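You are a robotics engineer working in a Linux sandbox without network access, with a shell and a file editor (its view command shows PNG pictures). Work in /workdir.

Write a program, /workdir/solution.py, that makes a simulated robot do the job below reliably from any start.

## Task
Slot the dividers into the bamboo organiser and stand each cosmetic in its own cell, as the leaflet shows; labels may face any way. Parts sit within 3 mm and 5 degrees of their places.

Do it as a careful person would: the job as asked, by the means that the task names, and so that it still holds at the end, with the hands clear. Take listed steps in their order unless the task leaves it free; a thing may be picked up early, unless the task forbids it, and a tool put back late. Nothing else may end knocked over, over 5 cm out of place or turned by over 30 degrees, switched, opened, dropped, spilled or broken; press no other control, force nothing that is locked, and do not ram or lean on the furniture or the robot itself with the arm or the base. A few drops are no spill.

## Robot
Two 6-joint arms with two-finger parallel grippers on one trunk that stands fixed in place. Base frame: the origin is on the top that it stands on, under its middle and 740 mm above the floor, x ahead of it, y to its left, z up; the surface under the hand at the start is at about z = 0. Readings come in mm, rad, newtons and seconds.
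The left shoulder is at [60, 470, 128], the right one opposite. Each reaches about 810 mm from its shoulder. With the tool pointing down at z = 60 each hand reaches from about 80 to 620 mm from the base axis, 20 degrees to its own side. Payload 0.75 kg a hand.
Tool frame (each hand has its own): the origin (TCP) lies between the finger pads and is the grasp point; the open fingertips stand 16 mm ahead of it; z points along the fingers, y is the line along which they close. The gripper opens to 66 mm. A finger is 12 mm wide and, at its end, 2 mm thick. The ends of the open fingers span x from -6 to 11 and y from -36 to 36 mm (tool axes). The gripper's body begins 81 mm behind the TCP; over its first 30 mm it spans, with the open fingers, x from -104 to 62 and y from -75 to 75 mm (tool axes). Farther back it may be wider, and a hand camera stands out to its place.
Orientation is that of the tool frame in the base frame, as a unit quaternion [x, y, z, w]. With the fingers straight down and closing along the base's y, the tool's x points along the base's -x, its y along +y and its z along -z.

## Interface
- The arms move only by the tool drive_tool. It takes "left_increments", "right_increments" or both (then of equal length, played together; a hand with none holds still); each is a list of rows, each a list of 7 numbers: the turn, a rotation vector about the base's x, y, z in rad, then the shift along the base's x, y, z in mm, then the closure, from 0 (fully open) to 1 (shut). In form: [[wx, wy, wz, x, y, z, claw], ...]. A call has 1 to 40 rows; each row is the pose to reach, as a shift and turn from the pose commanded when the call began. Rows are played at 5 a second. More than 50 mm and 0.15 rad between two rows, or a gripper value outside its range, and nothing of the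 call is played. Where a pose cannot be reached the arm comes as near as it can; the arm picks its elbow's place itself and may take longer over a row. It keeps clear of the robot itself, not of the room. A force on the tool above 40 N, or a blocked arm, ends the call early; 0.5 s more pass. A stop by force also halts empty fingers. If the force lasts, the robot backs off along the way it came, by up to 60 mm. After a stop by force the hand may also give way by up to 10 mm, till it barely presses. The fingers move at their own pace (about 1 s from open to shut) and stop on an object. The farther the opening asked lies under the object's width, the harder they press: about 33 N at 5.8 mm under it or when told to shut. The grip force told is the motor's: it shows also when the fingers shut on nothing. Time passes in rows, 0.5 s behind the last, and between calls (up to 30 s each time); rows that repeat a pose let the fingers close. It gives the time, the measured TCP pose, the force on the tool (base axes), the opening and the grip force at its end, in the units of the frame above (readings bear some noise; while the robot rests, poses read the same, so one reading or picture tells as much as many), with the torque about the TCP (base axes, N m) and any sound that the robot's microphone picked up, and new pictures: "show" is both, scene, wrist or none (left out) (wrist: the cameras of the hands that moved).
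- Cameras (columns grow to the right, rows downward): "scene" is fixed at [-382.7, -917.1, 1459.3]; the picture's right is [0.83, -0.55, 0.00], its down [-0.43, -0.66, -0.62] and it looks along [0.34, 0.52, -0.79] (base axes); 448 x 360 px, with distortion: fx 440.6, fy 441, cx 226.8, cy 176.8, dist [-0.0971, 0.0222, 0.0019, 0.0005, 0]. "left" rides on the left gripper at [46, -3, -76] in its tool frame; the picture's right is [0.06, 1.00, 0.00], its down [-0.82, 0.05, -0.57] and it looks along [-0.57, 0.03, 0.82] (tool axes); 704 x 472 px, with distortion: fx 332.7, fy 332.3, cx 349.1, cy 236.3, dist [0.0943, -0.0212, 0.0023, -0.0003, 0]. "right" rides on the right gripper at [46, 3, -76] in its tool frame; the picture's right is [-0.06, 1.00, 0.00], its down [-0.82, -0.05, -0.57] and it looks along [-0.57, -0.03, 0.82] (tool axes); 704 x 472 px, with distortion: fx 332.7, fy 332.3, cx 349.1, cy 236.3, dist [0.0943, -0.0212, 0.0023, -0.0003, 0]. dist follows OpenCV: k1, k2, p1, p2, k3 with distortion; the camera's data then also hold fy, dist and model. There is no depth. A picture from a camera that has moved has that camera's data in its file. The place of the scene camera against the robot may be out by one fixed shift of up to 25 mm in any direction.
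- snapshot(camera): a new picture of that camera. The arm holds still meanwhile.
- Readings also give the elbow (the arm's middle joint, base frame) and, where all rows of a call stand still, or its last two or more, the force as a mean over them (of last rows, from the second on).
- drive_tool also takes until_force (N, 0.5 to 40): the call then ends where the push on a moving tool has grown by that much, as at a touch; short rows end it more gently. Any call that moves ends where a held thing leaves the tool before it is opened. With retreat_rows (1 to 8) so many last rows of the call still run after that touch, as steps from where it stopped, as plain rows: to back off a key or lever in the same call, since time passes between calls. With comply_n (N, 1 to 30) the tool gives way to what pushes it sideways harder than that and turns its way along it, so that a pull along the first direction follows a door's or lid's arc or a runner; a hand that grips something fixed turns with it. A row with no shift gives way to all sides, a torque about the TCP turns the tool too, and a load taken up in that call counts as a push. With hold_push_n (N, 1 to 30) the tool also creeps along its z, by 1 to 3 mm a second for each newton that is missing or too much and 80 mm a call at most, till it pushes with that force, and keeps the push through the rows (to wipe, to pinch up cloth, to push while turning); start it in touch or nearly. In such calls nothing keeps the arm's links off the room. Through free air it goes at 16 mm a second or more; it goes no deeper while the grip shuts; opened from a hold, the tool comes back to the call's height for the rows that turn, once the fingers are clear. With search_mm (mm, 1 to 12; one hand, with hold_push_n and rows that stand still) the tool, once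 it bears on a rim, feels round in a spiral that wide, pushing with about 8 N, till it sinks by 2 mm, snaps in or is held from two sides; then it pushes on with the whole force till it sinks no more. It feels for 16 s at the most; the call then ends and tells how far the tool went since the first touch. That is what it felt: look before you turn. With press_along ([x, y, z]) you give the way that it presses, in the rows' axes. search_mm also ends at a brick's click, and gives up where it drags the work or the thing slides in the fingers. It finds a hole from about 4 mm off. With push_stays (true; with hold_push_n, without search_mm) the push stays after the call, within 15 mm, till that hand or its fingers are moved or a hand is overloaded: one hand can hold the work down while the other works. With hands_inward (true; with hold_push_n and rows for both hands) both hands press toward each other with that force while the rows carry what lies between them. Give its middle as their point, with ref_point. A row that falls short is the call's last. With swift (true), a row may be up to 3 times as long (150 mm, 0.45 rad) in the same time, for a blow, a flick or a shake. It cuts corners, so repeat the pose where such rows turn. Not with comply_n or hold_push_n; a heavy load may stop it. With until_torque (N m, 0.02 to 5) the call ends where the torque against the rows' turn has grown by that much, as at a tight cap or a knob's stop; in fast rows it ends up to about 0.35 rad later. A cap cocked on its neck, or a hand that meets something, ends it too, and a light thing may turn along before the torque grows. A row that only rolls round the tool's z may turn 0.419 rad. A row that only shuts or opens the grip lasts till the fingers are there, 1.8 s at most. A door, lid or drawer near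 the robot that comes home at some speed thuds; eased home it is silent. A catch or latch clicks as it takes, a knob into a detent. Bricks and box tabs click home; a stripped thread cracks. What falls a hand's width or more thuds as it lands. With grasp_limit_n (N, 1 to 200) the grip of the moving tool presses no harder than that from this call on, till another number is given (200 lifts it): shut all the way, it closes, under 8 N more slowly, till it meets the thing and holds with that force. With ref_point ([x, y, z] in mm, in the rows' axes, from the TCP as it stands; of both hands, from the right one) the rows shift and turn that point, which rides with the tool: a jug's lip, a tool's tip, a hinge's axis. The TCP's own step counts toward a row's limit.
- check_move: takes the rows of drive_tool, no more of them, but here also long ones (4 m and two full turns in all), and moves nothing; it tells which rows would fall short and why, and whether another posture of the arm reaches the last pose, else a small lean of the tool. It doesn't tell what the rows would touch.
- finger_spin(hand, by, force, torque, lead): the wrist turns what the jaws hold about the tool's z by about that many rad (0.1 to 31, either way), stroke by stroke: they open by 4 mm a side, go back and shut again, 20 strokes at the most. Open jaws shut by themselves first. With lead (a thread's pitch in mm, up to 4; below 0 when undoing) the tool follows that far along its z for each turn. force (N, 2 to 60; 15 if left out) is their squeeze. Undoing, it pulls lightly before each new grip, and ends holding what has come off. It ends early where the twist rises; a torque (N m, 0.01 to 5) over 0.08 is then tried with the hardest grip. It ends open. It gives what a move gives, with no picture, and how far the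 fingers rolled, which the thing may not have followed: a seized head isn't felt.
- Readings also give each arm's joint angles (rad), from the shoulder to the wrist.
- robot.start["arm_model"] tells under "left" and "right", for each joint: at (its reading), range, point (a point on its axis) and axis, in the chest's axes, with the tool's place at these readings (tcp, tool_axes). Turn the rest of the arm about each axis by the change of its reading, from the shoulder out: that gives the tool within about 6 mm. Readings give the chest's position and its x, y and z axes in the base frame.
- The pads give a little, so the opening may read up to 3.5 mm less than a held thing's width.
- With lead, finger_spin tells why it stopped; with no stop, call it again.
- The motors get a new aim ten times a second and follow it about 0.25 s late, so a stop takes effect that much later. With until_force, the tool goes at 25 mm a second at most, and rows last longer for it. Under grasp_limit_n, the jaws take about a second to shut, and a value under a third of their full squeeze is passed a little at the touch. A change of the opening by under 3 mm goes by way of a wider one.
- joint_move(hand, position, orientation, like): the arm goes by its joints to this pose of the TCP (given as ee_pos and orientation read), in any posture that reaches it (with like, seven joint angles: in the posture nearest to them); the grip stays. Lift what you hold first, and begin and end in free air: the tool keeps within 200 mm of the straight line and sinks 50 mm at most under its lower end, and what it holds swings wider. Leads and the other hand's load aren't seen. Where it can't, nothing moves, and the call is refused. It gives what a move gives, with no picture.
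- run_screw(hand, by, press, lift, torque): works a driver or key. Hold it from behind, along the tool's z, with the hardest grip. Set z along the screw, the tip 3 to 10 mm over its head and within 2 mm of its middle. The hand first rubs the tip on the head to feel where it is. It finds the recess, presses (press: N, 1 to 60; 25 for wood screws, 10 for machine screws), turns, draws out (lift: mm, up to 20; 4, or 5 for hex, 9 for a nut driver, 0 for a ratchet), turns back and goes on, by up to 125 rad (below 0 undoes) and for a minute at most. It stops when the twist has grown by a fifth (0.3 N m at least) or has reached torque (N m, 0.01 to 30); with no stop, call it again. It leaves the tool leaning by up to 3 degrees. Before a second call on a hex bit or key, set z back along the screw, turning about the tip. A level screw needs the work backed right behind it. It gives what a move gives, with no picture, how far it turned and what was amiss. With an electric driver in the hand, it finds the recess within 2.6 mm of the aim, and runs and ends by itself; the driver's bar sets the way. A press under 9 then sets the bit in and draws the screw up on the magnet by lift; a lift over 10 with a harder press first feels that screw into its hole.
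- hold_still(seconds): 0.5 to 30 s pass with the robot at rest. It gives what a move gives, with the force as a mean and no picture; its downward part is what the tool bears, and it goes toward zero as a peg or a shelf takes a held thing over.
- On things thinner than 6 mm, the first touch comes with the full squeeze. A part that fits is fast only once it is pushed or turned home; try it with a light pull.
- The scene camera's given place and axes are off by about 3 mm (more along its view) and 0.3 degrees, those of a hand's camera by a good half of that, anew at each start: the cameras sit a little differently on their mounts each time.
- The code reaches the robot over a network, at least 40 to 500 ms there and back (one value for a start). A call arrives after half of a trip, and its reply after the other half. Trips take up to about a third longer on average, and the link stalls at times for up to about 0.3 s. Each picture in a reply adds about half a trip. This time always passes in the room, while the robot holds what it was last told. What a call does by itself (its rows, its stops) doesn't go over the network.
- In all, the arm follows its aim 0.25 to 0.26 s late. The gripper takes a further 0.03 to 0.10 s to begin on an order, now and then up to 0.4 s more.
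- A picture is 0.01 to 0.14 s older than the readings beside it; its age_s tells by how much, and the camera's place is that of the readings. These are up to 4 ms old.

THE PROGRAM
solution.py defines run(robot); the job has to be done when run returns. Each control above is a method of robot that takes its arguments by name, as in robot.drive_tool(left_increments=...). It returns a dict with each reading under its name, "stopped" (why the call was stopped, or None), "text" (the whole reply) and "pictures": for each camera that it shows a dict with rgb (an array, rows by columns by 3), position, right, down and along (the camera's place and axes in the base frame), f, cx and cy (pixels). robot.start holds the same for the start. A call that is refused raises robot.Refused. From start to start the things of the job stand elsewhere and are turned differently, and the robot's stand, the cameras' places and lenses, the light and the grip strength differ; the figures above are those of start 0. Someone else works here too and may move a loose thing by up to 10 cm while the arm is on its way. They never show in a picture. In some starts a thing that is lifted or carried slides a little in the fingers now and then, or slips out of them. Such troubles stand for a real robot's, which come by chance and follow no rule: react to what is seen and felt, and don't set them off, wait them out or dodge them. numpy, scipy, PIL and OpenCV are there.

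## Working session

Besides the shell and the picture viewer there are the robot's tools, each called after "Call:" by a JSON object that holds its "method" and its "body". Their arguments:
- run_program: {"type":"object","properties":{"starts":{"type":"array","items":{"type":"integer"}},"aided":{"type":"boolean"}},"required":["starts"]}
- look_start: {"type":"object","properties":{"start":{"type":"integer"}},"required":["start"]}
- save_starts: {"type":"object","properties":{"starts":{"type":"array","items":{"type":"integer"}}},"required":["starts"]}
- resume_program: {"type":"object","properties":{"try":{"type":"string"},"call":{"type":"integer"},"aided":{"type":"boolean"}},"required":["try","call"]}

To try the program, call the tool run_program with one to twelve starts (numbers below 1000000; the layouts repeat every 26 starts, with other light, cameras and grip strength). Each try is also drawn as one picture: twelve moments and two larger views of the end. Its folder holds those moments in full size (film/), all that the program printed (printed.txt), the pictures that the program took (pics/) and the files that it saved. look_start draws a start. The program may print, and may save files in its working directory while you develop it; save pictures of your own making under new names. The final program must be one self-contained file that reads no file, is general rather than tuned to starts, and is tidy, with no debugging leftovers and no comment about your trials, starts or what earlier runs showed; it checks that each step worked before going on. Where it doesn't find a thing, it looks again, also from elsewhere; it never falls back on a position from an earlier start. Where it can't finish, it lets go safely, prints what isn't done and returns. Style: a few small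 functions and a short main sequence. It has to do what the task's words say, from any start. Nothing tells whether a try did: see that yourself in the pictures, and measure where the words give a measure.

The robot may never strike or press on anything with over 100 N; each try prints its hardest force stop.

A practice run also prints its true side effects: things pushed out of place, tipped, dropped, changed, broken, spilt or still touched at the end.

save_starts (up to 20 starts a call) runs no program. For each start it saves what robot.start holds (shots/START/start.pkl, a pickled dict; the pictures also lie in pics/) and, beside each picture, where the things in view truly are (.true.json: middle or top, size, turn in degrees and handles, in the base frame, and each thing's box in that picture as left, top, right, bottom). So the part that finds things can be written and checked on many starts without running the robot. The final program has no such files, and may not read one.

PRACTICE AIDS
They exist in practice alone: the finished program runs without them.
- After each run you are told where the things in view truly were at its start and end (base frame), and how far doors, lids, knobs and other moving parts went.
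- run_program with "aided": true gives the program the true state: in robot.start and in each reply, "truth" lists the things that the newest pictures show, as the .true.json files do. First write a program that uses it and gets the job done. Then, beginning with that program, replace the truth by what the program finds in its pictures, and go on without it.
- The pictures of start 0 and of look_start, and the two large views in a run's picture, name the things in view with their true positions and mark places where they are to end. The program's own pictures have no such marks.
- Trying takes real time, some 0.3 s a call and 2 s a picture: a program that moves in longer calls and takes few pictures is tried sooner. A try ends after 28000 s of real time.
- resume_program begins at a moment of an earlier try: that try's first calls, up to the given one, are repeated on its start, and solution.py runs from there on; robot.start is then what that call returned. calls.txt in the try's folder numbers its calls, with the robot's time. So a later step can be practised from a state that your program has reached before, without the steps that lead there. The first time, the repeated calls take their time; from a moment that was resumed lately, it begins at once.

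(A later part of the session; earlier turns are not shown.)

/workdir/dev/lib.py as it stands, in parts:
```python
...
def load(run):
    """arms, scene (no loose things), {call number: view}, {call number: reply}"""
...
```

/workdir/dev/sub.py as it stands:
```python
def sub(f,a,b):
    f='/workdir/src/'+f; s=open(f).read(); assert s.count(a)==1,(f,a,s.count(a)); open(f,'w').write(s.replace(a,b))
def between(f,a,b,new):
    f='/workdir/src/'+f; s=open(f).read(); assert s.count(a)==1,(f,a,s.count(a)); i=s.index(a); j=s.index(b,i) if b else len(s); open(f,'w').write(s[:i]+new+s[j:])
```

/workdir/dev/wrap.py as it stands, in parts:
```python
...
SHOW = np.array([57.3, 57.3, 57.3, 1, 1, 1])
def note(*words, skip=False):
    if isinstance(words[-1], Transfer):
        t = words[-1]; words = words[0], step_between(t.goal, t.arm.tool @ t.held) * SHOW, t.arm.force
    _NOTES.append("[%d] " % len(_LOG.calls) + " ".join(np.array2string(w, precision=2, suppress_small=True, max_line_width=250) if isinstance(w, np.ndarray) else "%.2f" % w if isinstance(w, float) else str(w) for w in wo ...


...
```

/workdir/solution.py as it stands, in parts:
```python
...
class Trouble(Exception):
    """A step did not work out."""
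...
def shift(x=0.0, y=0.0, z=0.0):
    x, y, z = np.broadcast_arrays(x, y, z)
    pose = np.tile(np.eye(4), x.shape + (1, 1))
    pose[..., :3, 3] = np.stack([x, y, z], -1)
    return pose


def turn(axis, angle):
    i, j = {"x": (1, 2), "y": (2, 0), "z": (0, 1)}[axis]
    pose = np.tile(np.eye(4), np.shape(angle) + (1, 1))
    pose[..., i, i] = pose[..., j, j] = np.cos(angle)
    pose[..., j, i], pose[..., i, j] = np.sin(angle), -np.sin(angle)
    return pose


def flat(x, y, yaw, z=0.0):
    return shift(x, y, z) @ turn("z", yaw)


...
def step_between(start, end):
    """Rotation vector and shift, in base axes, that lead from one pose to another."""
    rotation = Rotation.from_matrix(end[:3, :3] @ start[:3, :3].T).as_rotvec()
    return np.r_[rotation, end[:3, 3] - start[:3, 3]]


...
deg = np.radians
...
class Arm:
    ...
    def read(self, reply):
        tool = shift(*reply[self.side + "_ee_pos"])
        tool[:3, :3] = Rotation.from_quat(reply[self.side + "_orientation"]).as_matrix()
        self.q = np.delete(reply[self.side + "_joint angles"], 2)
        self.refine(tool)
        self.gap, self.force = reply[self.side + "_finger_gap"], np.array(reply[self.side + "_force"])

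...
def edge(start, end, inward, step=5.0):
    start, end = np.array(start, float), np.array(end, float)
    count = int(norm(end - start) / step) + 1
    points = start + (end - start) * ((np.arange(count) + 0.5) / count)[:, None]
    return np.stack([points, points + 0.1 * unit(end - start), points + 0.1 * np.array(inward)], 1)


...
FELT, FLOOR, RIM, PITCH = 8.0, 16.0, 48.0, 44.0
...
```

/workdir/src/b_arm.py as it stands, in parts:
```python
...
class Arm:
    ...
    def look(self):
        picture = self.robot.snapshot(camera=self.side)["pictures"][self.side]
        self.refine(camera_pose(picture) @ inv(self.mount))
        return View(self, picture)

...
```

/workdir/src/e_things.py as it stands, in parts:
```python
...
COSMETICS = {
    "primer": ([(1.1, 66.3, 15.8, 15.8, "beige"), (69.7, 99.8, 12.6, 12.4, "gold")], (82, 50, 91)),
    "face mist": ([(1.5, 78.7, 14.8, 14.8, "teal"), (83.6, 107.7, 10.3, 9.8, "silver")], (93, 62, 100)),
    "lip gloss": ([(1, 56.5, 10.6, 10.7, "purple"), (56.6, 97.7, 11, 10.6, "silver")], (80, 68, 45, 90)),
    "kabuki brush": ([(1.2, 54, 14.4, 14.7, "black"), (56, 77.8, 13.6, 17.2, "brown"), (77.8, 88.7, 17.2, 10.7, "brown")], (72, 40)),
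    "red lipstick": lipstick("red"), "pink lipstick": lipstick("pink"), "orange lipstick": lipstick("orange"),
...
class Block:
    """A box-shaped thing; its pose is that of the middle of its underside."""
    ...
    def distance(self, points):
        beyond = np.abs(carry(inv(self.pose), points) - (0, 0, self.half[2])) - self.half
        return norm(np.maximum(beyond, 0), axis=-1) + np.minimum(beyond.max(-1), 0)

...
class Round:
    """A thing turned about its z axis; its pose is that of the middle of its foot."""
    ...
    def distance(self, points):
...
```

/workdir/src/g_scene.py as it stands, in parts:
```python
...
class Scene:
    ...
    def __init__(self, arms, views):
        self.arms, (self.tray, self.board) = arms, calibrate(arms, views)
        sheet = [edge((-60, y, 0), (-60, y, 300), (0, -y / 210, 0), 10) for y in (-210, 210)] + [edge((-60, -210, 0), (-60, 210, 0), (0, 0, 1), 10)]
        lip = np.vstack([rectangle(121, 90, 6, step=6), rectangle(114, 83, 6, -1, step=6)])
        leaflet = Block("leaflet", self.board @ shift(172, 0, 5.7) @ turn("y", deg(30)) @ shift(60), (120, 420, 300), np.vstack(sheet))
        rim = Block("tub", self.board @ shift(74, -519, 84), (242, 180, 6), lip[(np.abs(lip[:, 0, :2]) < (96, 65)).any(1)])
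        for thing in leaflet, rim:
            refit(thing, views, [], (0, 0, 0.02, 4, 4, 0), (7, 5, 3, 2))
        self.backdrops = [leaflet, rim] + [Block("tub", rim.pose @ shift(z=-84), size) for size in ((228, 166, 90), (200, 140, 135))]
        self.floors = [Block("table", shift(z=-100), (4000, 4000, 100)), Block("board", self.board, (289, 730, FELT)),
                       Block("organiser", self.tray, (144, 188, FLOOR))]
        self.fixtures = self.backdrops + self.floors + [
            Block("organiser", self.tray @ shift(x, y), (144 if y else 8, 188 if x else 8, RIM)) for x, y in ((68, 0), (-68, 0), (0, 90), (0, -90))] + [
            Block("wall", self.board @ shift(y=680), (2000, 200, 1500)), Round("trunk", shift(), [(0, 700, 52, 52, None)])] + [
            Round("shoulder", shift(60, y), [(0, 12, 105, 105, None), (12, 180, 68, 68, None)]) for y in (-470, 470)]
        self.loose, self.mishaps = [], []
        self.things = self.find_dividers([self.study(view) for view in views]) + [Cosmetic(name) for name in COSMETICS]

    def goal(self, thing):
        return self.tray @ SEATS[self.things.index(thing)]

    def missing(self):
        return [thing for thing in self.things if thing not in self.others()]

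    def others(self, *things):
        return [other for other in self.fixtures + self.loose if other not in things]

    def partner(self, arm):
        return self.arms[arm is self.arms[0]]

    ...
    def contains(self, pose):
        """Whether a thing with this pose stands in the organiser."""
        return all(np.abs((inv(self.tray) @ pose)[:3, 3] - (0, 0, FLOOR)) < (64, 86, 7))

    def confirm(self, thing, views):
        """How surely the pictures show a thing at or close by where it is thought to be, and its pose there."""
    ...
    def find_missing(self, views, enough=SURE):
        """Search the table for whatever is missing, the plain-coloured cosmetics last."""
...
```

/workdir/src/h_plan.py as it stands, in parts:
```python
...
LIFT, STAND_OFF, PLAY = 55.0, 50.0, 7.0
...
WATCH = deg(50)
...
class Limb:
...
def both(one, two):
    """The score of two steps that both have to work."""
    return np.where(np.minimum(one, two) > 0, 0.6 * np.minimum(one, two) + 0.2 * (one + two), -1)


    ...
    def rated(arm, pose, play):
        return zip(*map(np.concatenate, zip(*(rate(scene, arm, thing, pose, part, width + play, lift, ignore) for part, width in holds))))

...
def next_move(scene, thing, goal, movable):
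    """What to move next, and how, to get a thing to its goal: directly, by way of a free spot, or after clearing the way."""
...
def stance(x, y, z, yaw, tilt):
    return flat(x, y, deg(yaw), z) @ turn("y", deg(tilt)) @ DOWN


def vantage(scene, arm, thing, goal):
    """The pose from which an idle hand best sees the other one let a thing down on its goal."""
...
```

```bash
cd /workdir; sed -n 1200,1581p solution.py
```

```text
def vantage(scene, arm, thing, goal):
    """The pose from which an idle hand best sees the other one let a thing down on its goal."""
    worker, target = scene.partner(arm), scene.tray if scene.contains(goal) else goal
    limbs = [Limb(worker, q) for q in worker.joints_for(shift(z=[0, -LIFT]) @ worker.tool)]
    yaws = np.repeat(np.arange(-170, 181, 10), 2)
    stances = flat(*target[:2, 3], arm.sign * WATCH + deg(yaws)) @ np.array([stance(-250, 0, 180, 0, -16), stance(-205, 0, 180, 0, -12)] * 36)
    q, balls, points = arm.joints_for(stances), hand_balls(OPENING), carry(thing.pose, thing.shell)
    free = (slack(q) > 0.05) & (room(arm, q, balls, scene.others()) > 20) & (room(arm, q, balls, limbs) > 40)

    def merit(tool, yaw):
        eye = (tool @ arm.mount)[:3, 3]
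        sees_slip = isinstance(thing, Cosmetic) * abs(unit(eye - worker.tool[:3, 3]) @ worker.tool[:3, 1])
        return unhidden(eye, points, scene.others(thing)).mean() + 0.5 * sees_slip - abs(yaw) / 300 + 0.1 * arm.is_at(tool)

    best = stances[free][np.argsort([*map(merit, stances[free], yaws[free])])[::-1][:4]]
    return next((tool for tool in best if route(scene, arm, arm.joints_for(tool), balls)), arm.tool)


# ---------------------------------------------------------------- handling

# How a thing may have turned, slid across and slid along in the fingers, the smallest slips first.
SLIPS = sorted((abs(angle) + abs(across) + along, (0.1 * angle, 3.0 * across, 4.0 * along))
               for angle, across, along in product(range(-3, 4), range(-1, 2), range(5)))


def travel(scene, arm, tool, gap=None, load=None):
    """Take the hand up, across and down to a pose; with a gap, the fingers go to it once they are up."""
    balls = hand_balls(gap or arm.gap)
    if load:
        balls = np.vstack([balls, np.c_[carry(inv(arm.tool) @ load.pose, load.shell), np.zeros(len(load.shell))]])
    way = route(scene, arm, arm.joints_for(tool), balls, load)
    if not way:
        raise Trouble(f"the {arm.side} arm has no free way")
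    if gap and abs(gap - arm.gap) > 1:
        arm.follow([way.pop(0)], 30, 0)
        arm.closure = 1 - gap / OPENING
    arm.follow(way, 30, 0)


def parking(arm):
    return stance(390, -370 * arm.sign, 280, 0, 0)


def stand_by(scene, arm, rest):
    """Take an idle hand to a pose, unless it is there."""
    if not arm.is_at(rest):
        travel(scene, arm, rest, OPENING)


class Transfer:
    """One hand taking one thing to the goal of a move, while the other hand watches.

    held is the thing's pose in the tool's frame.
    """

    def __init__(self, scene, thing, move):
        self.scene, self.thing, self.move, self.arm, self.helper = scene, thing, move, move.arm, scene.partner(move.arm)
        self.seat, self.held, self.origin, self.has_it = inv(scene.tray) @ move.goal, inv(move.grip), thing.pose, False

    @property
    def source(self):
        return self.thing.pose @ self.move.spin @ self.move.grip

    @property
    def goal(self):
        return self.scene.tray @ self.seat

    def tool_for(self, offset):
        """Where the tool has to be for the thing to have this offset from its goal, in the goal's axes."""
        return self.goal @ offset @ inv(self.held)

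    def above(self, height):
        return shift(z=height) @ self.tool_for(np.eye(4))

    def height(self):
        return self.arm.tool[2, 3] - self.above(0)[2, 3]

    def holding(self):
        return self.arm.closure == 1 and max(self.move.width - 6, 1.5) < self.arm.gap < self.move.width + 3

    def make_way(self):
        """Park the other hand if it is near the way that this one has to go."""
        arm, helper, ends = self.arm, self.helper, np.array([self.source, self.above(0)])
        low, high = arm.joints_for(ends), arm.joints_for(shift(z=LIFT + 40) @ ends)
        way = np.vstack([low, np.linspace(arm.q, high[0], 12), np.linspace(*high, 12)])
        if room(arm, way, hand_balls(OPENING), [Limb(helper, helper.q)]).min() < 60:
            stand_by(self.scene, helper, parking(helper))

    def approach(self):
        travel(self.scene, self.arm, self.source @ shift(z=-STAND_OFF), self.move.width + 2 * PLAY)

    def verify(self):
        """Look at the thing from close by. In doubt it is searched for, and what that finds is then believed."""
        thing = self.thing
        sureness, pose = self.scene.confirm(thing, [self.scene.look(self.arm)])
        moved = norm((pose - thing.pose)[:3, 3])
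        if sureness > 0.7 and moved < 7:
            thing.pose = pose
        elif (sureness < 0.4 or moved > 3) and not thing.doubted:
            thing.doubted = True
            raise Trouble(f"the {thing.name} is not where it was")

    def grip(self):
        """Close on the thing. To pinch a divider by its edges, the fingertips go down to what it lies on."""
        thing, move, arm = self.thing, self.move, self.arm
        arm.settle(self.source @ shift(z=-STAND_OFF), 2.5, BITE, 8)
        arm.glide(self.source, 8)
        arm.settle(self.source, 1.3, BITE, 2.5)
        if isinstance(thing, Divider) and move.width == thing.height:
            arm.glide(self.source @ shift(z=6.5), 3, 0)
        thing.doubted = False
        arm.set_gap(0)
        if not self.holding():
            raise Trouble(f"the fingers missed the {thing.name}")
        self.held = stepped(self.held, step_between(self.held, inv(arm.tool) @ thing.pose @ move.spin) * [0, 1, 0, 1, 0, 1])
        self.has_it = True

    def pick_up(self):
        self.make_way()
        self.approach()
        self.verify()
        self.grip()
        self.arm.glide(self.move.lift @ self.arm.tool, 9, 0)

    def carry_to(self, tool):
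        self.thing.pose = self.arm.tool @ self.held
        travel(self.scene, self.arm, tool, load=self.thing)
        self.thing.pose = self.arm.tool @ self.held

    def hand_to(self, taker):
        """Hold the thing out for the other hand, and let go once that has it."""
        self.carry_to(self.above(0))
        taker.approach()
        self.inspect([self.scene.look(arm) for arm in self.scene.arms])
        taker.grip()
        self.let_go()
        stand_by(self.scene, self.arm, parking(self.arm))

    def look(self):
        """Pictures from both hands, matched on the organiser. A hand sees its own divider edge-on, which misleads."""
        side, own = self.scene.look(self.helper), self.scene.look(self.arm)
        self.scene.track([side])
        side.camera = self.scene.track([own], search=False) @ side.camera
        return [side] if isinstance(self.thing, Divider) else [side, own]

    def inspect(self, views=None):
        """See how the thing sits in the fingers, in which it may have slid or turned."""
        thing, found = self.thing, []
        thing.pose, views, bite = self.arm.tool @ self.held, views or self.look(), self.arm.tool @ BITE
        for slip, (angle, across, along) in SLIPS:
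            thing.pose = bite @ shift(across, 0, along) @ turn("y", angle) @ inv(BITE) @ self.held
            share = refit(thing, views, self.scene.others(thing), (0.005, 0.06, 0.005, 2, 0.3, 2), (9, 6, 4, 3, 2), bite)
            found.append((share - 0.06 * (slip > 0) - 0.005 * slip, thing.pose))
            if max(one[0] for one in found) > 0.7 - 0.02 * slip:
                break
        share, pose = max(found, key=lambda one: one[0])
        if share > 0.3:
            self.held = inv(self.arm.tool) @ pose
        thing.pose = self.arm.tool @ self.held

    def stand_down(self):
        """Let a cosmetic down on its goal. Returns whether it got there."""
        stages = [(44, 1.5, 3), (27, 2.5, 5)] * self.scene.contains(self.goal) + [(2.2, 0.8, 1.6)]
        for height, within, depth in stages:
            self.arm.glide(self.above(height), 6)
            if self.height() > height + 7:
                return False
            self.arm.settle(self.above(height), within, self.held, depth)
        return self.height() < 6

    def slot_in(self, count):
        """Dip one end of a divider into its groove, push it to the wall, level it and press it home. Returns whether it went."""
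        arm, thing = self.arm, self.thing
        along, height, dip = np.array([(-1.8, 43, 7.5), (-1.4, 36.5, 7.5), (1.8, 35, 7.5), (2.4, 28, 0), (2.4, 24, 0)]).T
        ways = [self.tool_for(shift(side * along, 0, height) @ turn("y", side * dip / thing.half[0])) for side in (-1, 1)]
        ways.sort(key=lambda tools: -slack(arm.joints_for(tools)).min())
        over, dipped, pushed, level, entered = ways[count // 2 % 2 if slack(arm.joints_for(ways[1])).min() > 0.03 else 0]
        arm.glide(over, 7)
        arm.settle(over, 0.7, self.held, 1.3)
        arm.glide(dipped, 3, 0)
        for tool in pushed, level:
            arm.glide(tool, 3, 0)
            arm.settle(tool, 0.9, self.held, 6)
        arm.glide(entered, 3, 0)
        self.inspect()
        if carry(thing.pose, thing.shell[[0, -3]])[:, 2].max() > RIM - 1.5:
            return False
        return self.press_home()

    def press_home(self):
        """Press a divider down, trying a little to either side while it catches on the slots. Returns whether it went."""
        for across in 0, 1.2, -1.2, 2.4, -2.4:
            over, through = self.tool_for(shift(0, across, [20, 9]))
            self.arm.glide(over, 3, 0)
            self.arm.settle(over, 0.8, self.held, 4)
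            self.arm.glide(through, 3, 0)
            if self.height() < 12.5:
                self.arm.glide(self.above(-5), 3, 0)
                break
        return self.height() < 5

    def let_go(self):
        self.has_it = False
        back_out(self.arm, self.move.width + PLAY + 2)

    def put_in_place(self):
        """Bring the thing to its goal, let go, draw back and see where it has stayed."""
        scene, thing = self.scene, self.thing
        self.carry_to(self.above(LIFT))
        stand_by(scene, self.helper, vantage(scene, self.helper, thing, self.goal))
        for count in range(8):
            if not self.holding():
                raise Trouble(f"the {thing.name} has slipped out")
            self.inspect()
            if self.slot_in(count) if isinstance(thing, Divider) else self.stand_down():
                break
            self.arm.glide(shift(z=LIFT - self.height()) @ self.arm.tool, 7, 0)
        else:
            raise Trouble(f"the {thing.name} does not go in")
        thing.pose = self.goal
        self.let_go()
        seen = scene.follow(thing, self.look(), 0.5)
        if not seen:
            raise Trouble(f"the {thing.name} has not stayed where it was put")

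    def set_down(self):
        """Leave the thing on a free spot, turned as for its goal or as it was found."""
        scene, arm, thing, grip, lift = self.scene, self.arm, self.thing, inv(self.held), shift(z=LIFT)
        for spot, pose in product(free_spots(scene, thing, self.origin), (self.goal, self.origin)):
            points = np.vstack([carry(pose, thing.shell), carry(pose @ grip, [(0, 0, 17)])])
            pose = spot @ shift(*-points.mean(0)[:2], 2 - points[:, 2].min()) @ pose
            (spin,), (score,) = rate(scene, arm, thing, shift(z=6) @ pose, grip[None], self.move.width + PLAY + 2, lift)
            if score > 0 and self.holding() and attempt(self.carry_to, lift @ pose @ spin @ grip):
                arm.glide(pose @ spin @ grip, 6)
                thing.pose = pose
                return self.let_go()

    def give_up(self):
        """After trouble, set the thing down safely; if it has fallen it counts as missing."""
        if self.holding():
            self.scene.mishaps.append(self.above(0))
            attempt(self.set_down)
        if self.has_it:
            self.thing.pose = self.arm.tool @ self.held
            self.scene.loose.remove(self.thing)


def carry_out(scene, thing, move):
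    """Make a move, after those that lead up to it."""
    legs = [Transfer(scene, thing, move)]
    while legs[0].move.before:
        legs.insert(0, Transfer(scene, thing, legs[0].move.before))
    scene.mishaps.append(legs[0].source)
    try:
        legs[0].pick_up()
        scene.mishaps.pop()
        for giver, taker in zip(legs, legs[1:]):
            giver.hand_to(taker)
        legs[-1].put_in_place()
        scene.mishaps.clear()
    finally:
        for leg in legs:
            if leg.has_it:
                leg.give_up()


def back_out(arm, gap):
    arm.set_gap(gap)
    arm.glide(arm.tool @ shift(z=-STAND_OFF), 9, 0)


def withdraw(scene, arm):
    """Open a hand and park it, backing it out first if it is shut or hemmed in."""
    if arm.closure == 1 or not attempt(stand_by, scene, arm, parking(arm)):
        attempt(back_out, arm, arm.gap + PLAY + 2)
        stand_by(scene, arm, parking(arm))


# ---------------------------------------------------------------- the job

# Places from which the left and the right camera look over the table: x, y, z, yaw and tilt.
USUAL = [[(130, 140, 260, -30, 10), (150, 90, 230, -105, 0), (120, 160, 230, -15, 0), (180, 150, 250, 55, 0),
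          (470, 300, 220, -105, 0), (420, 280, 260, -165, 10), (430, 80, 280, 180, 25)],
         [(130, -170, 240, 30, 10), (140, -150, 220, 90, 5), (100, -210, 220, -30, 0), (440, -110, 280, -90, 15), (390, -70, 230, -45, 5),
          (150, -340, 270, 45, 10), (460, -410, 230, 75, 0), (430, -340, 280, 120, 10), (350, -400, 230, 150, 5)]]
ELSEWHERE = [[(300, 190, 240, 0, 0), (400, 140, 250, 110, 15), (260, 30, 230, 15, 0), (260, 80, 230, -70, 5), (300, 200, 250, -140, 5)],
             [(260, -300, 250, 0, 0), (200, -120, 250, -50, 0), (270, -100, 240, 60, 5), (390, -120, 250, 150, 15), (420, -250, 260, 165, 10),
              (300, -330, 250, 90, 0)]]


def survey(arms, places):
    """Pictures of the whole table. Both hands have to be up, and end parked."""
    views = []
    for arm, stops in (arms[1], []), *zip(arms, places):
        for stop in stops:
            arm.follow([arm.joints_for(stance(*stop))], 35, 0)
            views.append(arm.look())
        arm.follow([arm.joints_for(parking(arm))], 35, 0)
    return views


def search(scene, views):
    """Find what is missing, if need be with more pictures from other places."""
    scene.find_missing(views)
    if scene.missing():
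        scene.find_missing(views + [scene.study(view) for view in survey(scene.arms, ELSEWHERE)], LIKELY)


def explore(arms):
    """Look over the table for the first time."""
    views = survey(arms, USUAL)
    try:
        scene = Scene(arms, views)
    except Trouble:
        views += survey(arms, ELSEWHERE)
        scene = Scene(arms, views)
    search(scene, views)
    return scene


def take_stock(scene):
    """Withdraw the hands, look over the table again and find whatever is no longer where it was."""
    for arm in sorted(scene.arms, key=lambda one: -one.tool[2, 3]):
        withdraw(scene, arm)
    views = [scene.study(view) for view in survey(scene.arms, USUAL)]
    scene.track(views)
    scene.loose = [thing for thing in scene.loose if scene.follow(thing, views, 0.5 if scene.contains(thing.pose) else 0.8)]
    scene.fixtures = [thing for thing in scene.fixtures if thing not in scene.things or scene.confirm(thing, views)[0] > 0.5]
    search(scene, views)


def misplaced(scene, thing):
    """How far a thing's middle is from its place; a tilt counts by what it adds at the ends."""
    middle = shift(z=thing.height / 2)
    return norm((thing.pose @ middle - scene.goal(thing) @ middle)[:3, 3]) + 40 * leaning(thing.pose)


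def unfinished(scene, within):
    return [thing for thing in scene.things if thing in scene.missing() or misplaced(scene, thing) > within]


def next_thing(scene):
    """The next thing in the leaflet's order; a cosmetic that keeps failing lets others go first. None if there is no going on."""
    todo = unfinished(scene, 2.0)
    step = todo[:1] if any(isinstance(thing, Divider) for thing in todo) else todo
    return min((thing for thing in step if thing in scene.loose and thing.tries < 12), key=lambda one: one.tries // 4, default=None)


def advance(scene, thing):
    """Move a thing once, after clearing away unfinished cosmetics, or close neighbours, that are in the way."""
    for _ in range(4):
        movable = [one for one in scene.loose if isinstance(one, Cosmetic)
                   and (misplaced(scene, one) > 2 or norm((one.pose - thing.pose)[:2, 3]) < PITCH - 2)]
        first, move = next_move(scene, thing, scene.goal(thing), movable)
        carry_out(scene, first, move)
        if first is thing:
            return


def work(scene):
    """Put things in their places for as long as that goes well. A divider that is in becomes a fixture."""
    while thing := next_thing(scene):
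        thing.tries += 1
        advance(scene, thing)
        if isinstance(thing, Divider) and misplaced(scene, thing) < 3:
            thing.pose = scene.goal(thing)
            scene.loose.remove(thing)
            scene.fixtures.append(thing)


def run(robot):
    try:
        scene = explore([Arm(robot, side) for side in ("left", "right")])
    except Trouble as trouble:
        return print("Nothing is done:", trouble)
    for _ in range(20):
        attempt(work, scene)
        looked = attempt(take_stock, scene) or attempt(take_stock, scene)
        if not (looked and unfinished(scene, 2.3) and next_thing(scene)):
            break
    left = ", ".join(thing.name for thing in unfinished(scene, 3.0))
    print(f"Not done: {left}." if left else "Done.")
```

```bash
cd /workdir; awk 'length>140{print FILENAME": "FNR": "length}' src/*.py; grep -n "note(\|SHOW" solution.py; cat > dev/unused.py <<'E'
import ast, re, sys, collections
src = open('/workdir/solution.py').read()
tree = ast.parse(src)
names = collections.Counter()
for n in ast.walk(tree):
    if isinstance(n, ast.Name) and isinstance(n.ctx, ast.Load): names[n.id] += 1
    if isinstance(n, ast.Attribute) and isinstance(n.ctx, ast.Load): names[n.attr] += 1
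for n in ast.walk(tree):
    if isinstance(n, (ast.FunctionDef, ast.ClassDef)) and not names[n.name] and n.name not in ('run', '__init__'): print('def', n.name)
    if isinstance(n, ast.Attribute) and isinstance(n.ctx, ast.Store) and not names[n.attr]: print('attr', n.attr, n.lineno)
    if isinstance(n, (ast.Import, ast.ImportFrom)):
        for a in n.names:
            if not names[a.asname or a.name]: print('import', a.name)
for n in tree.body:
    if isinstance(n, ast.Assign):
        for m in ast.walk(n):
            if isinstance(m, ast.Name) and isinstance(m.ctx, ast.Store) and not names[m.id]: print('const', m.id)
for f in ast.walk(tree):
    if isinstance(f, ast.FunctionDef):
        loads = {m.id for m in ast.walk(f) if isinstance(m, ast.Name) and isinstance(m.ctx, ast.Load)}
        for m in ast.walk(f):
            if isinstance(m, ast.Name) and isinstance(m.ctx, ast.Store) and m.id not in loads and m.id != '_': print('local', f.name, m.id)
        for a in f.args.args:
            if a.arg not in loads and a.arg != 'self': print('arg', f.name, a.arg)
import builtins
defined = {m.id for m in ast.walk(tree) if isinstance(m, ast.Name) and isinstance(m.ctx, ast.Store)} | {n.name for n in ast.walk(tree) if isinstance(n, (ast.FunctionDef, ast.ClassDef))} | {a.arg for a in ast.walk(tree) if isinstance(a, ast.arg)} | {a.asname or a.name for n in ast.walk(tree) if isinstance(n, (ast.Import, ast.ImportFrom)) for a in n.names} | {h.name for h in ast.walk(tree) if isinstance(h, ast.ExceptHandler)} | set(dir(builtins))
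print('undefined', {m.id for m in ast.walk(tree) if isinstance(m, ast.Name)} - defined)
E
python dev/unused.py; grep -n "note(" src/*.py
```

```text
src/e_things.py: 53: 152
src/e_things.py: 85: 150
src/f_colour.py: 43: 144
src/g_scene.py: 15: 148
src/g_scene.py: 25: 152
src/g_scene.py: 83: 153
src/h_plan.py: 66: 145
src/h_plan.py: 142: 150
src/h_plan.py: 244: 142
src/i_handle.py: 140: 155
src/i_handle.py: 250: 237
src/z_main.py: 9: 142
attr force 157
undefined set()
src/a_core.py:26:        note("TROUBLE", trouble)
src/d_kit.py:29:    note("lock", view.arm.side, step, share)
src/d_kit.py:65:    note("calibration", np.degrees(found[[0, 1, 2, 3, 4, 5, 24, 25, 26, 27, 28, 29]]), found[48:])
src/g_scene.py:92:        note("confirm", thing.name, sureness, found[0][0], step_between(thing.pose, pose) * SHOW)
src/g_scene.py:137:        note("pin", thing.name, len(found), sureness, wrong_shade(thing, views))
src/g_scene.py:180:        note("missing", [thing.name for thing in self.missing()])
src/g_scene.py:211:        note("fallen", thing.name, sureness, (thing.pose @ middle)[:3].T.ravel())
src/g_scene.py:238:        note("kinds", np.array([[one[0] for one in pair] for pair in pairs]).ravel())
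src/h_plan.py:230:                    note("route", wish, len(middle), arm.tool_at(up)[:3, 3], arm.tool_at(down)[:3, 3])
src/i_handle.py:95:        note("gripped", thing.name, arm.gap, move.width, step_between(self.source, arm.tool) * SHOW, arm.force)
src/i_handle.py:140:        note("in hand", thing.name, share, found[0][0], len(found), step_between(np.eye(4), inv(bite) @ pose @ inv(self.held) @ BITE) * SHOW, self.arm.gap)
src/i_handle.py:144:        note("watched", self)
src/i_handle.py:151:            note("down", self)
src/i_handle.py:155:        note("settled", self)
src/i_handle.py:167:        note("over", self)
src/i_handle.py:169:        note("dipped", self)
src/i_handle.py:172:            note("glided", self)
src/i_handle.py:174:            note("pushed", self)
src/i_handle.py:176:        note("entered", self)
src/i_handle.py:188:            note("trimmed", self)
src/i_handle.py:190:            note("swayed", self)
src/i_handle.py:194:        note("home", self)
src/i_handle.py:212:            note("BLOCKED")
src/i_handle.py:219:        note("PLACED", thing.name, seen, step_between(self.goal, thing.pose) * SHOW)
src/i_handle.py:250:    note("MOVE", thing.name, [(leg.arm.side, int(leg.move.width)) for leg in legs], float(move.score), thing.pose[:3, 3], move.goal[:3, 3], np.degrees(leaning(np.array([thing.pose, legs[0].source @ DOWN, move.goal @ move.grip @ DOWN]))))
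src/z_main.py:51:    note("gone", [thing.name for thing in scene.missing()])
src/z_main.py:53:    note("offsets", np.array([(inv(scene.goal(thing)) @ thing.pose)[:2, 3] for thing in scene.loose if scene.contains(thing.pose)]).ravel())
src/z_main.py:107:    note("worst", max(misplaced(scene, thing) for thing in scene.things if thing.pose is not None))
```

```bash
cd /workdir; cat dev/lib.py | head -80; cat dev/build.py; cat dev/sub.py
```

```text
import glob,sys,pickle,json,os
sys.path.insert(0,'/workdir/dev')
for _f in sorted(glob.glob('/workdir/src/[a-y]_*.py')): exec(compile(open(_f).read(),_f,'exec'))
np.set_printoptions(precision=2,suppress=True,linewidth=200)
class Fake:
    def __init__(s,start): s.start=start
def shot(n): return pickle.load(open(f'/workdir/shots/{n}/start.pkl','rb'))
def unpack(r):
    r=dict(r); r['pictures']={k:{**p,'rgb':cv2.imdecode(p['rgb'],1)} for k,p in r['pictures'].items()}; return r
def log(run):
    return pickle.load(open(f'/workdir/runs/{run}/log.pkl','rb'))
SHOW=np.array([57.3,57.3,57.3,1,1,1])
def note(*w,skip=False):
    if os.environ.get('V') and not skip: print(*[np.round(x,2) if isinstance(x,(float,np.ndarray)) else x for x in w])
class End(Exception): pass
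class Replay:
    class Refused(Exception): pass
    def __init__(s,run):
        d=log(run); s.start=unpack(d['start']); s.calls=d['calls']; s.n=0
    def __getattr__(s,name):
        def call(**k):
            if s.n>=len(s.calls): raise End
            nm,a,r=s.calls[s.n]; s.n+=1
            assert nm==name,(s.n,nm,name)
            return unpack(r)
        return call
RUNS=['008_start0','008_start17']+['009_start%d'%n for n in (1,2,4,6,10,11,14,15,19,20,21,23)]
def survey_views(run,allv=False):
    d=log(run); F=Fake(unpack(d['start'])); arms=[Arm(F,s) for s in('left','right')]; views=[]
    for nm,a,r in d['calls']:
        if nm=='snapshot':
            A=arms[a['camera']=='right']; F.snapshot=lambda camera,r=r:unpack(r); views.append(A.look())
        else:
            for A in arms: A.read(r)
    if run.startswith('008') and not allv: views=views[:7]+views[13:22]
    return arms,views
def truth(n):
    out={}
    for m in (n%26,n%26+26):
      for f in glob.glob(f'/workdir/shots/{m}/pics/*.true.json'):
        if m!=n%26 and n<26: continue
        for t in json.load(open(f))['things']:
            if 'divider' in t['name']: out.setdefault('dividers',set()).add(tuple(t['centre']))
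            else: out[t['name']]=t
    return out
def calibrated(run,allv=False):
    arms,views=survey_views(run,allv); tray,board,A=pickle.load(open('/workdir/dev/calib.pkl','rb'))[run]
    for a,e in zip(arms,A): a.error=e
    for v in views: v.align()
    return arms,views,tray,board
NAMES=['primer bottle','face mist','lip gloss','kabuki brush','red lipstick','pink lipstick','orange lipstick','blush stick','blue nail varnish','green nail varnish','yellow nail varnish']
def true_tray(n):
    d=min(truth(n)['dividers']); return flat(295+50*round((d[0]+92-295)/50),d[1]-245,0) if len(truth(n)['dividers'])<5 and (d[0]-203)%50==0 or len(truth(n)['dividers'])==5 else None
def rectified(v,O,U,W,ur,wr,S,grid=10,gam=.7):
    u=np.arange(ur[0],ur[1],1/S); w=np.arange(wr[1],wr[0],-1/S); P=np.array(O)+u[None,:,None]*np.array(U)+w[:,None,None]*np.array(W)
    im=cv2.remap(np.uint8(255*(v.rgb[:,:,::-1]/255)**gam),v.project(P.reshape(-1,3)).reshape(len(w),len(u),2).astype(np.float32),None,cv2.INTER_CUBIC); ov=im.copy()
    if grid:
      for a in range(int(np.ceil(ur[0]/grid))*grid,ur[1],grid):
        x=int(round((a-ur[0])*S)); cv2.line(ov,(x,0),(x,im.shape[0]),(0,255,255))
      for a in range(int(np.ceil(wr[0]/grid))*grid,wr[1],grid):
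        y=int(round((wr[1]-a)*S)); cv2.line(ov,(0,y),(im.shape[1],y),(0,255,255)); cv2.putText(im,str(a),(0,y+3),0,.33,(0,255,0))
    return cv2.addWeighted(im,.8,ov,.2,0)
def load(run):
    """arms, scene (no loose things), {call number: view}, {call number: reply}"""
    d=log(run); F=Fake(unpack(d['start'])); arms=[Arm(F,s) for s in('left','right')]; V={}
    for n,(nm,a,r) in enumerate(d['calls'],1):
        if nm=='snapshot':
            A=arms[a['camera']=='right']; F.snapshot=lambda camera,r=r:unpack(r); V[n]=A.look()
        else:
            for A in arms:
                if A.side+'_increments' in a: A.read(r)
    first=list(V.values())[:16]; f=f'/workdir/runs/{run}/calib.pkl'; g=globals(); real=g['calibrate']
    if not os.path.exists(f): pickle.dump((*real(arms,first),[a.error for a in arms]),open(f,'wb'))
    tray,board,E=pickle.load(open(f,'rb'))
    for a,e in zip(arms,E): a.error=e
    for v in V.values(): v.align()
    g['calibrate']=lambda a,v:(tray,board); S=Scene(arms,first); g['calibrate']=real; S.first=first
    return arms,S,V,{n:c[2] for n,c in enumerate(d['calls'],1)}
def drawn(v,things,others=(),box=None,s=1):
    im=cv2.resize(np.uint8(255*(v.rgb[:,:,::-1]/255)**.7),None,fx=s,fy=s,interpolation=cv2.INTER_CUBIC)
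"""build.py [main file] [--final]: concatenate the modules into solution.py"""
import sys,glob,re
args=[a for a in sys.argv[1:] if a[0]!='-']
files=sorted(glob.glob('/workdir/src/[a-y]_*.py'))+[args[0] if args else '/workdir/src/z_main.py']
text='\n\n\n'.join(open(f).read().strip('\n') for f in files)+'\n'
if '--final' in sys.argv: text=re.sub(r'(?m)^ *note\(.*\n','',text)
else:
    res=[a[9:].split(':') for a in sys.argv if a.startswith('--resume=')]
    text+='RESUME = %r\n'%((res[0][0],int(res[0][1])) if res else None,)+open('/workdir/dev/wrap.py').read()
    for a in sys.argv:
        if a.startswith('--hook='): text+=open('/workdir/dev/%s.py'%a[7:]).read()
compile(text,'solution.py','exec'); open('/workdir/solution.py','w').write(text); print(len(text.splitlines()),'lines')
def sub(f,a,b):
    f='/workdir/src/'+f; s=open(f).read(); assert s.count(a)==1,(f,a,s.count(a)); open(f,'w').write(s.replace(a,b))
def between(f,a,b,new):
    f='/workdir/src/'+f; s=open(f).read(); assert s.count(a)==1,(f,a,s.count(a)); i=s.index(a); j=s.index(b,i) if b else len(s); open(f,'w').write(s[:i]+new+s[j:])
```

```bash
cd /workdir; grep -n "force" dev/wrap.py dev/drop*.py src/*.py; sed -n 53p src/e_things.py; sed -n 85,86p src/e_things.py; sed -n 43p src/f_colour.py; sed -n '15p;25p;83p' src/g_scene.py; sed -n '66p;142p;244p' src/h_plan.py; sed -n 138,146p src/i_handle.py; sed -n 214,222p src/i_handle.py; sed -n 88,95p src/g_scene.py; cat dev/wrap.py
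```

```text
dev/wrap.py:46:        t = words[-1]; words = words[0], step_between(t.goal, t.arm.tool @ t.held) * SHOW, t.arm.force
src/b_arm.py:69:        self.gap, self.force = reply[self.side + "_finger_gap"], np.array(reply[self.side + "_force"])
src/i_handle.py:95:        note("gripped", thing.name, arm.gap, move.width, step_between(self.source, arm.tool) * SHOW, arm.force)
        self.holds += [(shift(x, 0, 18) @ turn("x", deg(side)) @ shift(z=9), 36, 0) for x in holds + (65, -65) * (kind == "long") for side in (-90, 90)]
        self.holds = [(shift(z=z), 2 * np.interp(z + np.arange(-7, 11), *self.profile).max(), (self.height - z - 17) / 8 + 5 * (z > self.height - 12))
                      for z in COSMETICS[name][1]]
        odds.append(np.exp(-0.5 * sum((miss / width) ** 2 for miss, width in zip((fade, hue, light - level), widths))) / float(np.prod(widths)))
        sheet = [edge((-60, y, 0), (-60, y, 300), (0, -y / 210, 0), 10) for y in (-210, 210)] + [edge((-60, -210, 0), (-60, 210, 0), (0, 0, 1), 10)]
            Block("organiser", self.tray @ shift(x, y), (144 if y else 8, 188 if x else 8, RIM)) for x, y in ((68, 0), (-68, 0), (0, 90), (0, -90))] + [
        spread, frame = ((0, 0.02, 0, 0, 0.7, 2), thing.pose) if plain and self.contains(thing.pose) else ((sway, sway, 0.03, 2.5, 2.5, 30 * sway), None)
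    near = [other for other in scene.others(thing, *scene.floors, *ignore) if other.distance(pose[None, :3, 3])[0] < 330 or other.name == "wall"]
            ends += [move._replace(score=both(move.score, score), goal=goal @ spin) for move, (spin, score) in zip(moves, rated(arm, goal, PLAY + 2))]
    stances = flat(*target[:2, 3], arm.sign * WATCH + deg(yaws)) @ np.array([stance(-250, 0, 180, 0, -16), stance(-205, 0, 180, 0, -12)] * 36)
                break
        share, pose = max(found, key=lambda one: one[0])
        note("in hand", thing.name, share, found[0][0], len(found), step_between(np.eye(4), inv(bite) @ pose @ inv(self.held) @ BITE) * SHOW, self.arm.gap)
        if share > 0.3:
            self.held = inv(self.arm.tool) @ pose
        thing.pose = self.arm.tool @ self.held
        note("watched", self)

    def stand_down(self):
        else:
            raise Trouble(f"the {thing.name} does not go in")
        thing.pose = self.goal
        self.let_go()
        seen = scene.follow(thing, self.look(), 0.5)
        note("PLACED", thing.name, seen, step_between(self.goal, thing.pose) * SHOW)
        if not seen:
            raise Trouble(f"the {thing.name} has not stayed where it was put")

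            found.append((sureness - 0.1 * offset.any(), trial.pose))
            if found[-1][0] > 1.05:
                break
        sureness, pose = max(found, key=lambda one: one[0])
        note("confirm", thing.name, sureness, found[0][0], step_between(thing.pose, pose) * SHOW)
        return sureness, pose

    def follow(self, thing, views, enough):


# ---------------------------------------------------------------- development log
import pickle as _pickle, time as _time, traceback as _traceback
_run = run


def _packed(reply):
    out = dict(reply)
    out["pictures"] = {k: {**p, "rgb": cv2.imencode(".png", p["rgb"])[1]} for k, p in (reply.get("pictures") or {}).items()}
    return out


def _unpacked(reply):
    return {**reply, "pictures": {k: {**p, "rgb": cv2.imdecode(p["rgb"], 1)} for k, p in reply["pictures"].items()}}


class _Logged:
    def __init__(self, robot):
        self._robot, self.start, self.Refused, self.calls, self.old = robot, robot.start, robot.Refused, [], []
        if RESUME:
            past = _pickle.load(open("/workdir/runs/%s/log.pkl" % RESUME[0], "rb"))
            self.start, self.old = _unpacked(past["start"]), past["calls"][:RESUME[1]]

    def __getattr__(self, name):
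        def call(**args):
            if len(self.calls) < len(self.old):
                old = self.old[len(self.calls)]
                assert old[0] == name, ("replay differs", len(self.calls), old[0], name)
                self.calls.append(old)
                return _unpacked(old[2])
            reply = getattr(self._robot, name)(**args)
            self.calls.append((name, args, _packed(reply)))
            return reply
        return call


_NOTES = []


SHOW = np.array([57.3, 57.3, 57.3, 1, 1, 1])


def note(*words, skip=False):
    if isinstance(words[-1], Transfer):
        t = words[-1]; words = words[0], step_between(t.goal, t.arm.tool @ t.held) * SHOW, t.arm.force
    _NOTES.append("[%d] " % len(_LOG.calls) + " ".join(np.array2string(w, precision=2, suppress_small=True, max_line_width=250) if isinstance(w, np.ndarray) else "%.2f" % w if isinstance(w, float) else str(w) for w in words))


def run(robot):
    global _LOG
    _LOG = _Logged(robot)
    began = _time.process_time(), _time.time()
    try:
        _run(_LOG)
    except Exception:
        _NOTES.append(_traceback.format_exc())
        print(_traceback.format_exc()[-200:])
    finally:
        print("calls %d pics %d cpu %.0f real %.0f" % (len(_LOG.calls), sum(len(c[2]["pictures"]) for c in _LOG.calls), _time.process_time() - began[0], _time.time() - began[1]))
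        _pickle.dump(dict(start=_packed(robot.start), calls=_LOG.calls), open("log.pkl", "wb"))
        open("notes.txt", "w").write("\n".join(_NOTES) + "\n")
```

```bash
cd /workdir/dev; cp -r ../src src_026pre; cat > e5.py <<'E'
from sub import *
sub('b_arm.py','self.gap, self.force = reply[self.side + "_finger_gap"], np.array(reply[self.side + "_force"])','self.gap = reply[self.side + "_finger_gap"]')
sub('i_handle.py',' * SHOW, arm.force)',' * SHOW)')
sub('e_things.py','''        self.holds += [(shift(x, 0, 18) @ turn("x", deg(side)) @ shift(z=9), 36, 0) for x in holds + (65, -65) * (kind == "long") for side in (-90, 90)]
''','''        self.holds += [(shift(x, 0, 18) @ turn("x", deg(side)) @ shift(z=9), 36, 0)
                       for x in holds + (65, -65) * (kind == "long") for side in (-90, 90)]
''')
sub('e_things.py','''        self.holds = [(shift(z=z), 2 * np.interp(z + np.arange(-7, 11), *self.profile).max(), (self.height - z - 17) / 8 + 5 * (z > self.height - 12))
                      for z in COSMETICS[name][1]]
''','''        self.holds = [(shift(z=z), 2 * np.interp(z + np.arange(-7, 11), *self.profile).max(),
                       (self.height - z - 17) / 8 + 5 * (z > self.height - 12)) for z in COSMETICS[name][1]]
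''')
sub('f_colour.py','''        odds.append(np.exp(-0.5 * sum((miss / width) ** 2 for miss, width in zip((fade, hue, light - level), widths))) / float(np.prod(widths)))
''','''        misfit = sum((miss / width) ** 2 for miss, width in zip((fade, hue, light - level), widths))
        odds.append(np.exp(-0.5 * misfit) / float(np.prod(widths)))
''')
sub('g_scene.py','''        sheet = [edge((-60, y, 0), (-60, y, 300), (0, -y / 210, 0), 10) for y in (-210, 210)] + [edge((-60, -210, 0), (-60, 210, 0), (0, 0, 1), 10)]
''','''        sheet = [edge((-60, y, 0), (-60, y, 300), (0, -y / 210, 0), 10) for y in (-210, 210)]
        sheet += [edge((-60, -210, 0), (-60, 210, 0), (0, 0, 1), 10)]
''')
between('g_scene.py','        self.fixtures = self.backdrops + self.floors + [','        self.loose, self.mishaps','''        sides = [Block("organiser", self.tray @ shift(x, y), (144 if y else 8, 188 if x else 8, RIM))
                 for x, y in ((68, 0), (-68, 0), (0, 90), (0, -90))]
        body = [Round("trunk", shift(), [(0, 700, 52, 52, None)])]
        body += [Round("shoulder", shift(60, y), [(0, 12, 105, 105, None), (12, 180, 68, 68, None)]) for y in (-470, 470)]
        self.fixtures = self.backdrops + self.floors + sides + [Block("wall", self.board @ shift(y=680), (2000, 200, 1500))] + body
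''')
sub('g_scene.py','''        spread, frame = ((0, 0.02, 0, 0, 0.7, 2), thing.pose) if plain and self.contains(thing.pose) else ((sway, sway, 0.03, 2.5, 2.5, 30 * sway), None)
''','''        slotted = plain and self.contains(thing.pose)
        spread, frame = ((0, 0.02, 0, 0, 0.7, 2), thing.pose) if slotted else ((sway, sway, 0.03, 2.5, 2.5, 30 * sway), None)
''')
between('g_scene.py','''        sureness, pose = max(found, key=lambda one: one[0])
        note("confirm"''','''
    def follow''','''        note("confirm", thing.name, max(one[0] for one in found), found[0][0], step_between(thing.pose, max(found, key=lambda one: one[0])[1]) * SHOW)
        return max(found, key=lambda one: one[0])
''')
sub('h_plan.py','''    near = [other for other in scene.others(thing, *scene.floors, *ignore) if other.distance(pose[None, :3, 3])[0] < 330 or other.name == "wall"]
''','''    near = [other for other in scene.others(thing, *scene.floors, *ignore)
            if other.distance(pose[None, :3, 3])[0] < 330 or other.name == "wall"]
''')
sub('h_plan.py','''            ends += [move._replace(score=both(move.score, score), goal=goal @ spin) for move, (spin, score) in zip(moves, rated(arm, goal, PLAY + 2))]
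''','''            ends += [move._replace(score=both(move.score, score), goal=goal @ spin)
                     for move, (spin, score) in zip(moves, rated(arm, goal, PLAY + 2))]
''')
sub('h_plan.py','''    stances = flat(*target[:2, 3], arm.sign * WATCH + deg(yaws)) @ np.array([stance(-250, 0, 180, 0, -16), stance(-205, 0, 180, 0, -12)] * 36)
''','''    far_and_near = np.array([stance(-250, 0, 180, 0, -16), stance(-205, 0, 180, 0, -12)] * 36)
    stances = flat(*target[:2, 3], arm.sign * WATCH + deg(yaws)) @ far_and_near
''')
between('i_handle.py','        seen = scene.follow(thing, self.look(), 0.5)','''
    def set_down''','''        if not scene.follow(thing, self.look(), 0.5):
            raise Trouble(f"the {thing.name} has not stayed where it was put")
        note("PLACED", thing.name, step_between(self.goal, thing.pose) * SHOW)
''')
sub('z_main.py','''             [(260, -300, 250, 0, 0), (200, -120, 250, -50, 0), (270, -100, 240, 60, 5), (390, -120, 250, 150, 15), (420, -250, 260, 165, 10),
              (300, -330, 250, 90, 0)]]''','''             [(260, -300, 250, 0, 0), (200, -120, 250, -50, 0), (270, -100, 240, 60, 5), (390, -120, 250, 150, 15),
              (420, -250, 260, 165, 10), (300, -330, 250, 90, 0)]]''')
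s=open('/workdir/dev/wrap.py').read()
s=s.replace('t.arm.force','np.array([c[2][t.arm.side + "_force"] for c in _LOG.calls if t.arm.side + "_force" in c[2]][-1])')
open('/workdir/dev/wrap.py','w').write(s)
E
python e5.py && python build.py --final && python unused.py; awk 'length>140{print FNR": "length}' ../solution.py
export OMP_NUM_THREADS=1 OPENBLAS_NUM_THREADS=1
cat > r30.py <<'E'
from lib import *
import time
t=time.time()
arms,S,V,R=load('025_start206')
S.find_missing(S.first); print([t.name for t in S.missing()], time.time()-t)
for th in S.things:
    print(th.name, th.pose[:3,3], S.confirm(th,S.first)[0])
th=S.things[0]
print(next_move(S,th,S.goal(th),[])[1].score)
th=S.things[5]
m=next_move(S,th,S.goal(th),[])[1]; print(m.score)
print(vantage(S,S.partner(m.arm),th,m.goal)[:3,3])
E
python r30.py
```

```text
1587 lines
undefined set()
[] 15.347749710083008
long divider [253.59 261.69   8.  ] 2.4194834244071624
long divider [307.76 261.59   8.  ] 2.1120379882062403
short divider [469.68 261.     8.  ] 1.79955127716193
short divider [415.62 260.85   8.  ] 1.8859966413079503
short divider [361.68 261.2    8.  ] 1.789477020359851
primer [ 430.14 -380.71   -0.  ] 1.2454003106839593
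face mist [500.53  -8.5    8.  ] 1.382893858885917
lip gloss [ 395.42 -299.09    8.  ] 1.3392270019954764
kabuki brush [471.26 -97.52   8.  ] 1.4507113227905608
red lipstick [ 470.49 -318.65    8.  ] 1.269370961362319
pink lipstick [ 295.36 -115.79    8.  ] 1.5980586005643707
orange lipstick [ 266.56 -299.68    8.  ] 1.5285768131466915
blush stick [ 145.32 -355.4     0.  ] 1.4027999891357479
blue nail varnish [ 440.63 -267.35    8.  ] 1.3609009070361533
green nail varnish [201.06  55.96  -0.  ] 1.3323845432196186
yellow nail varnish [ 296.84 -209.8     8.  ] 1.4478417507764292
39.001076210888456
35.08690096514119
[344.69 266.04 180.  ]
```

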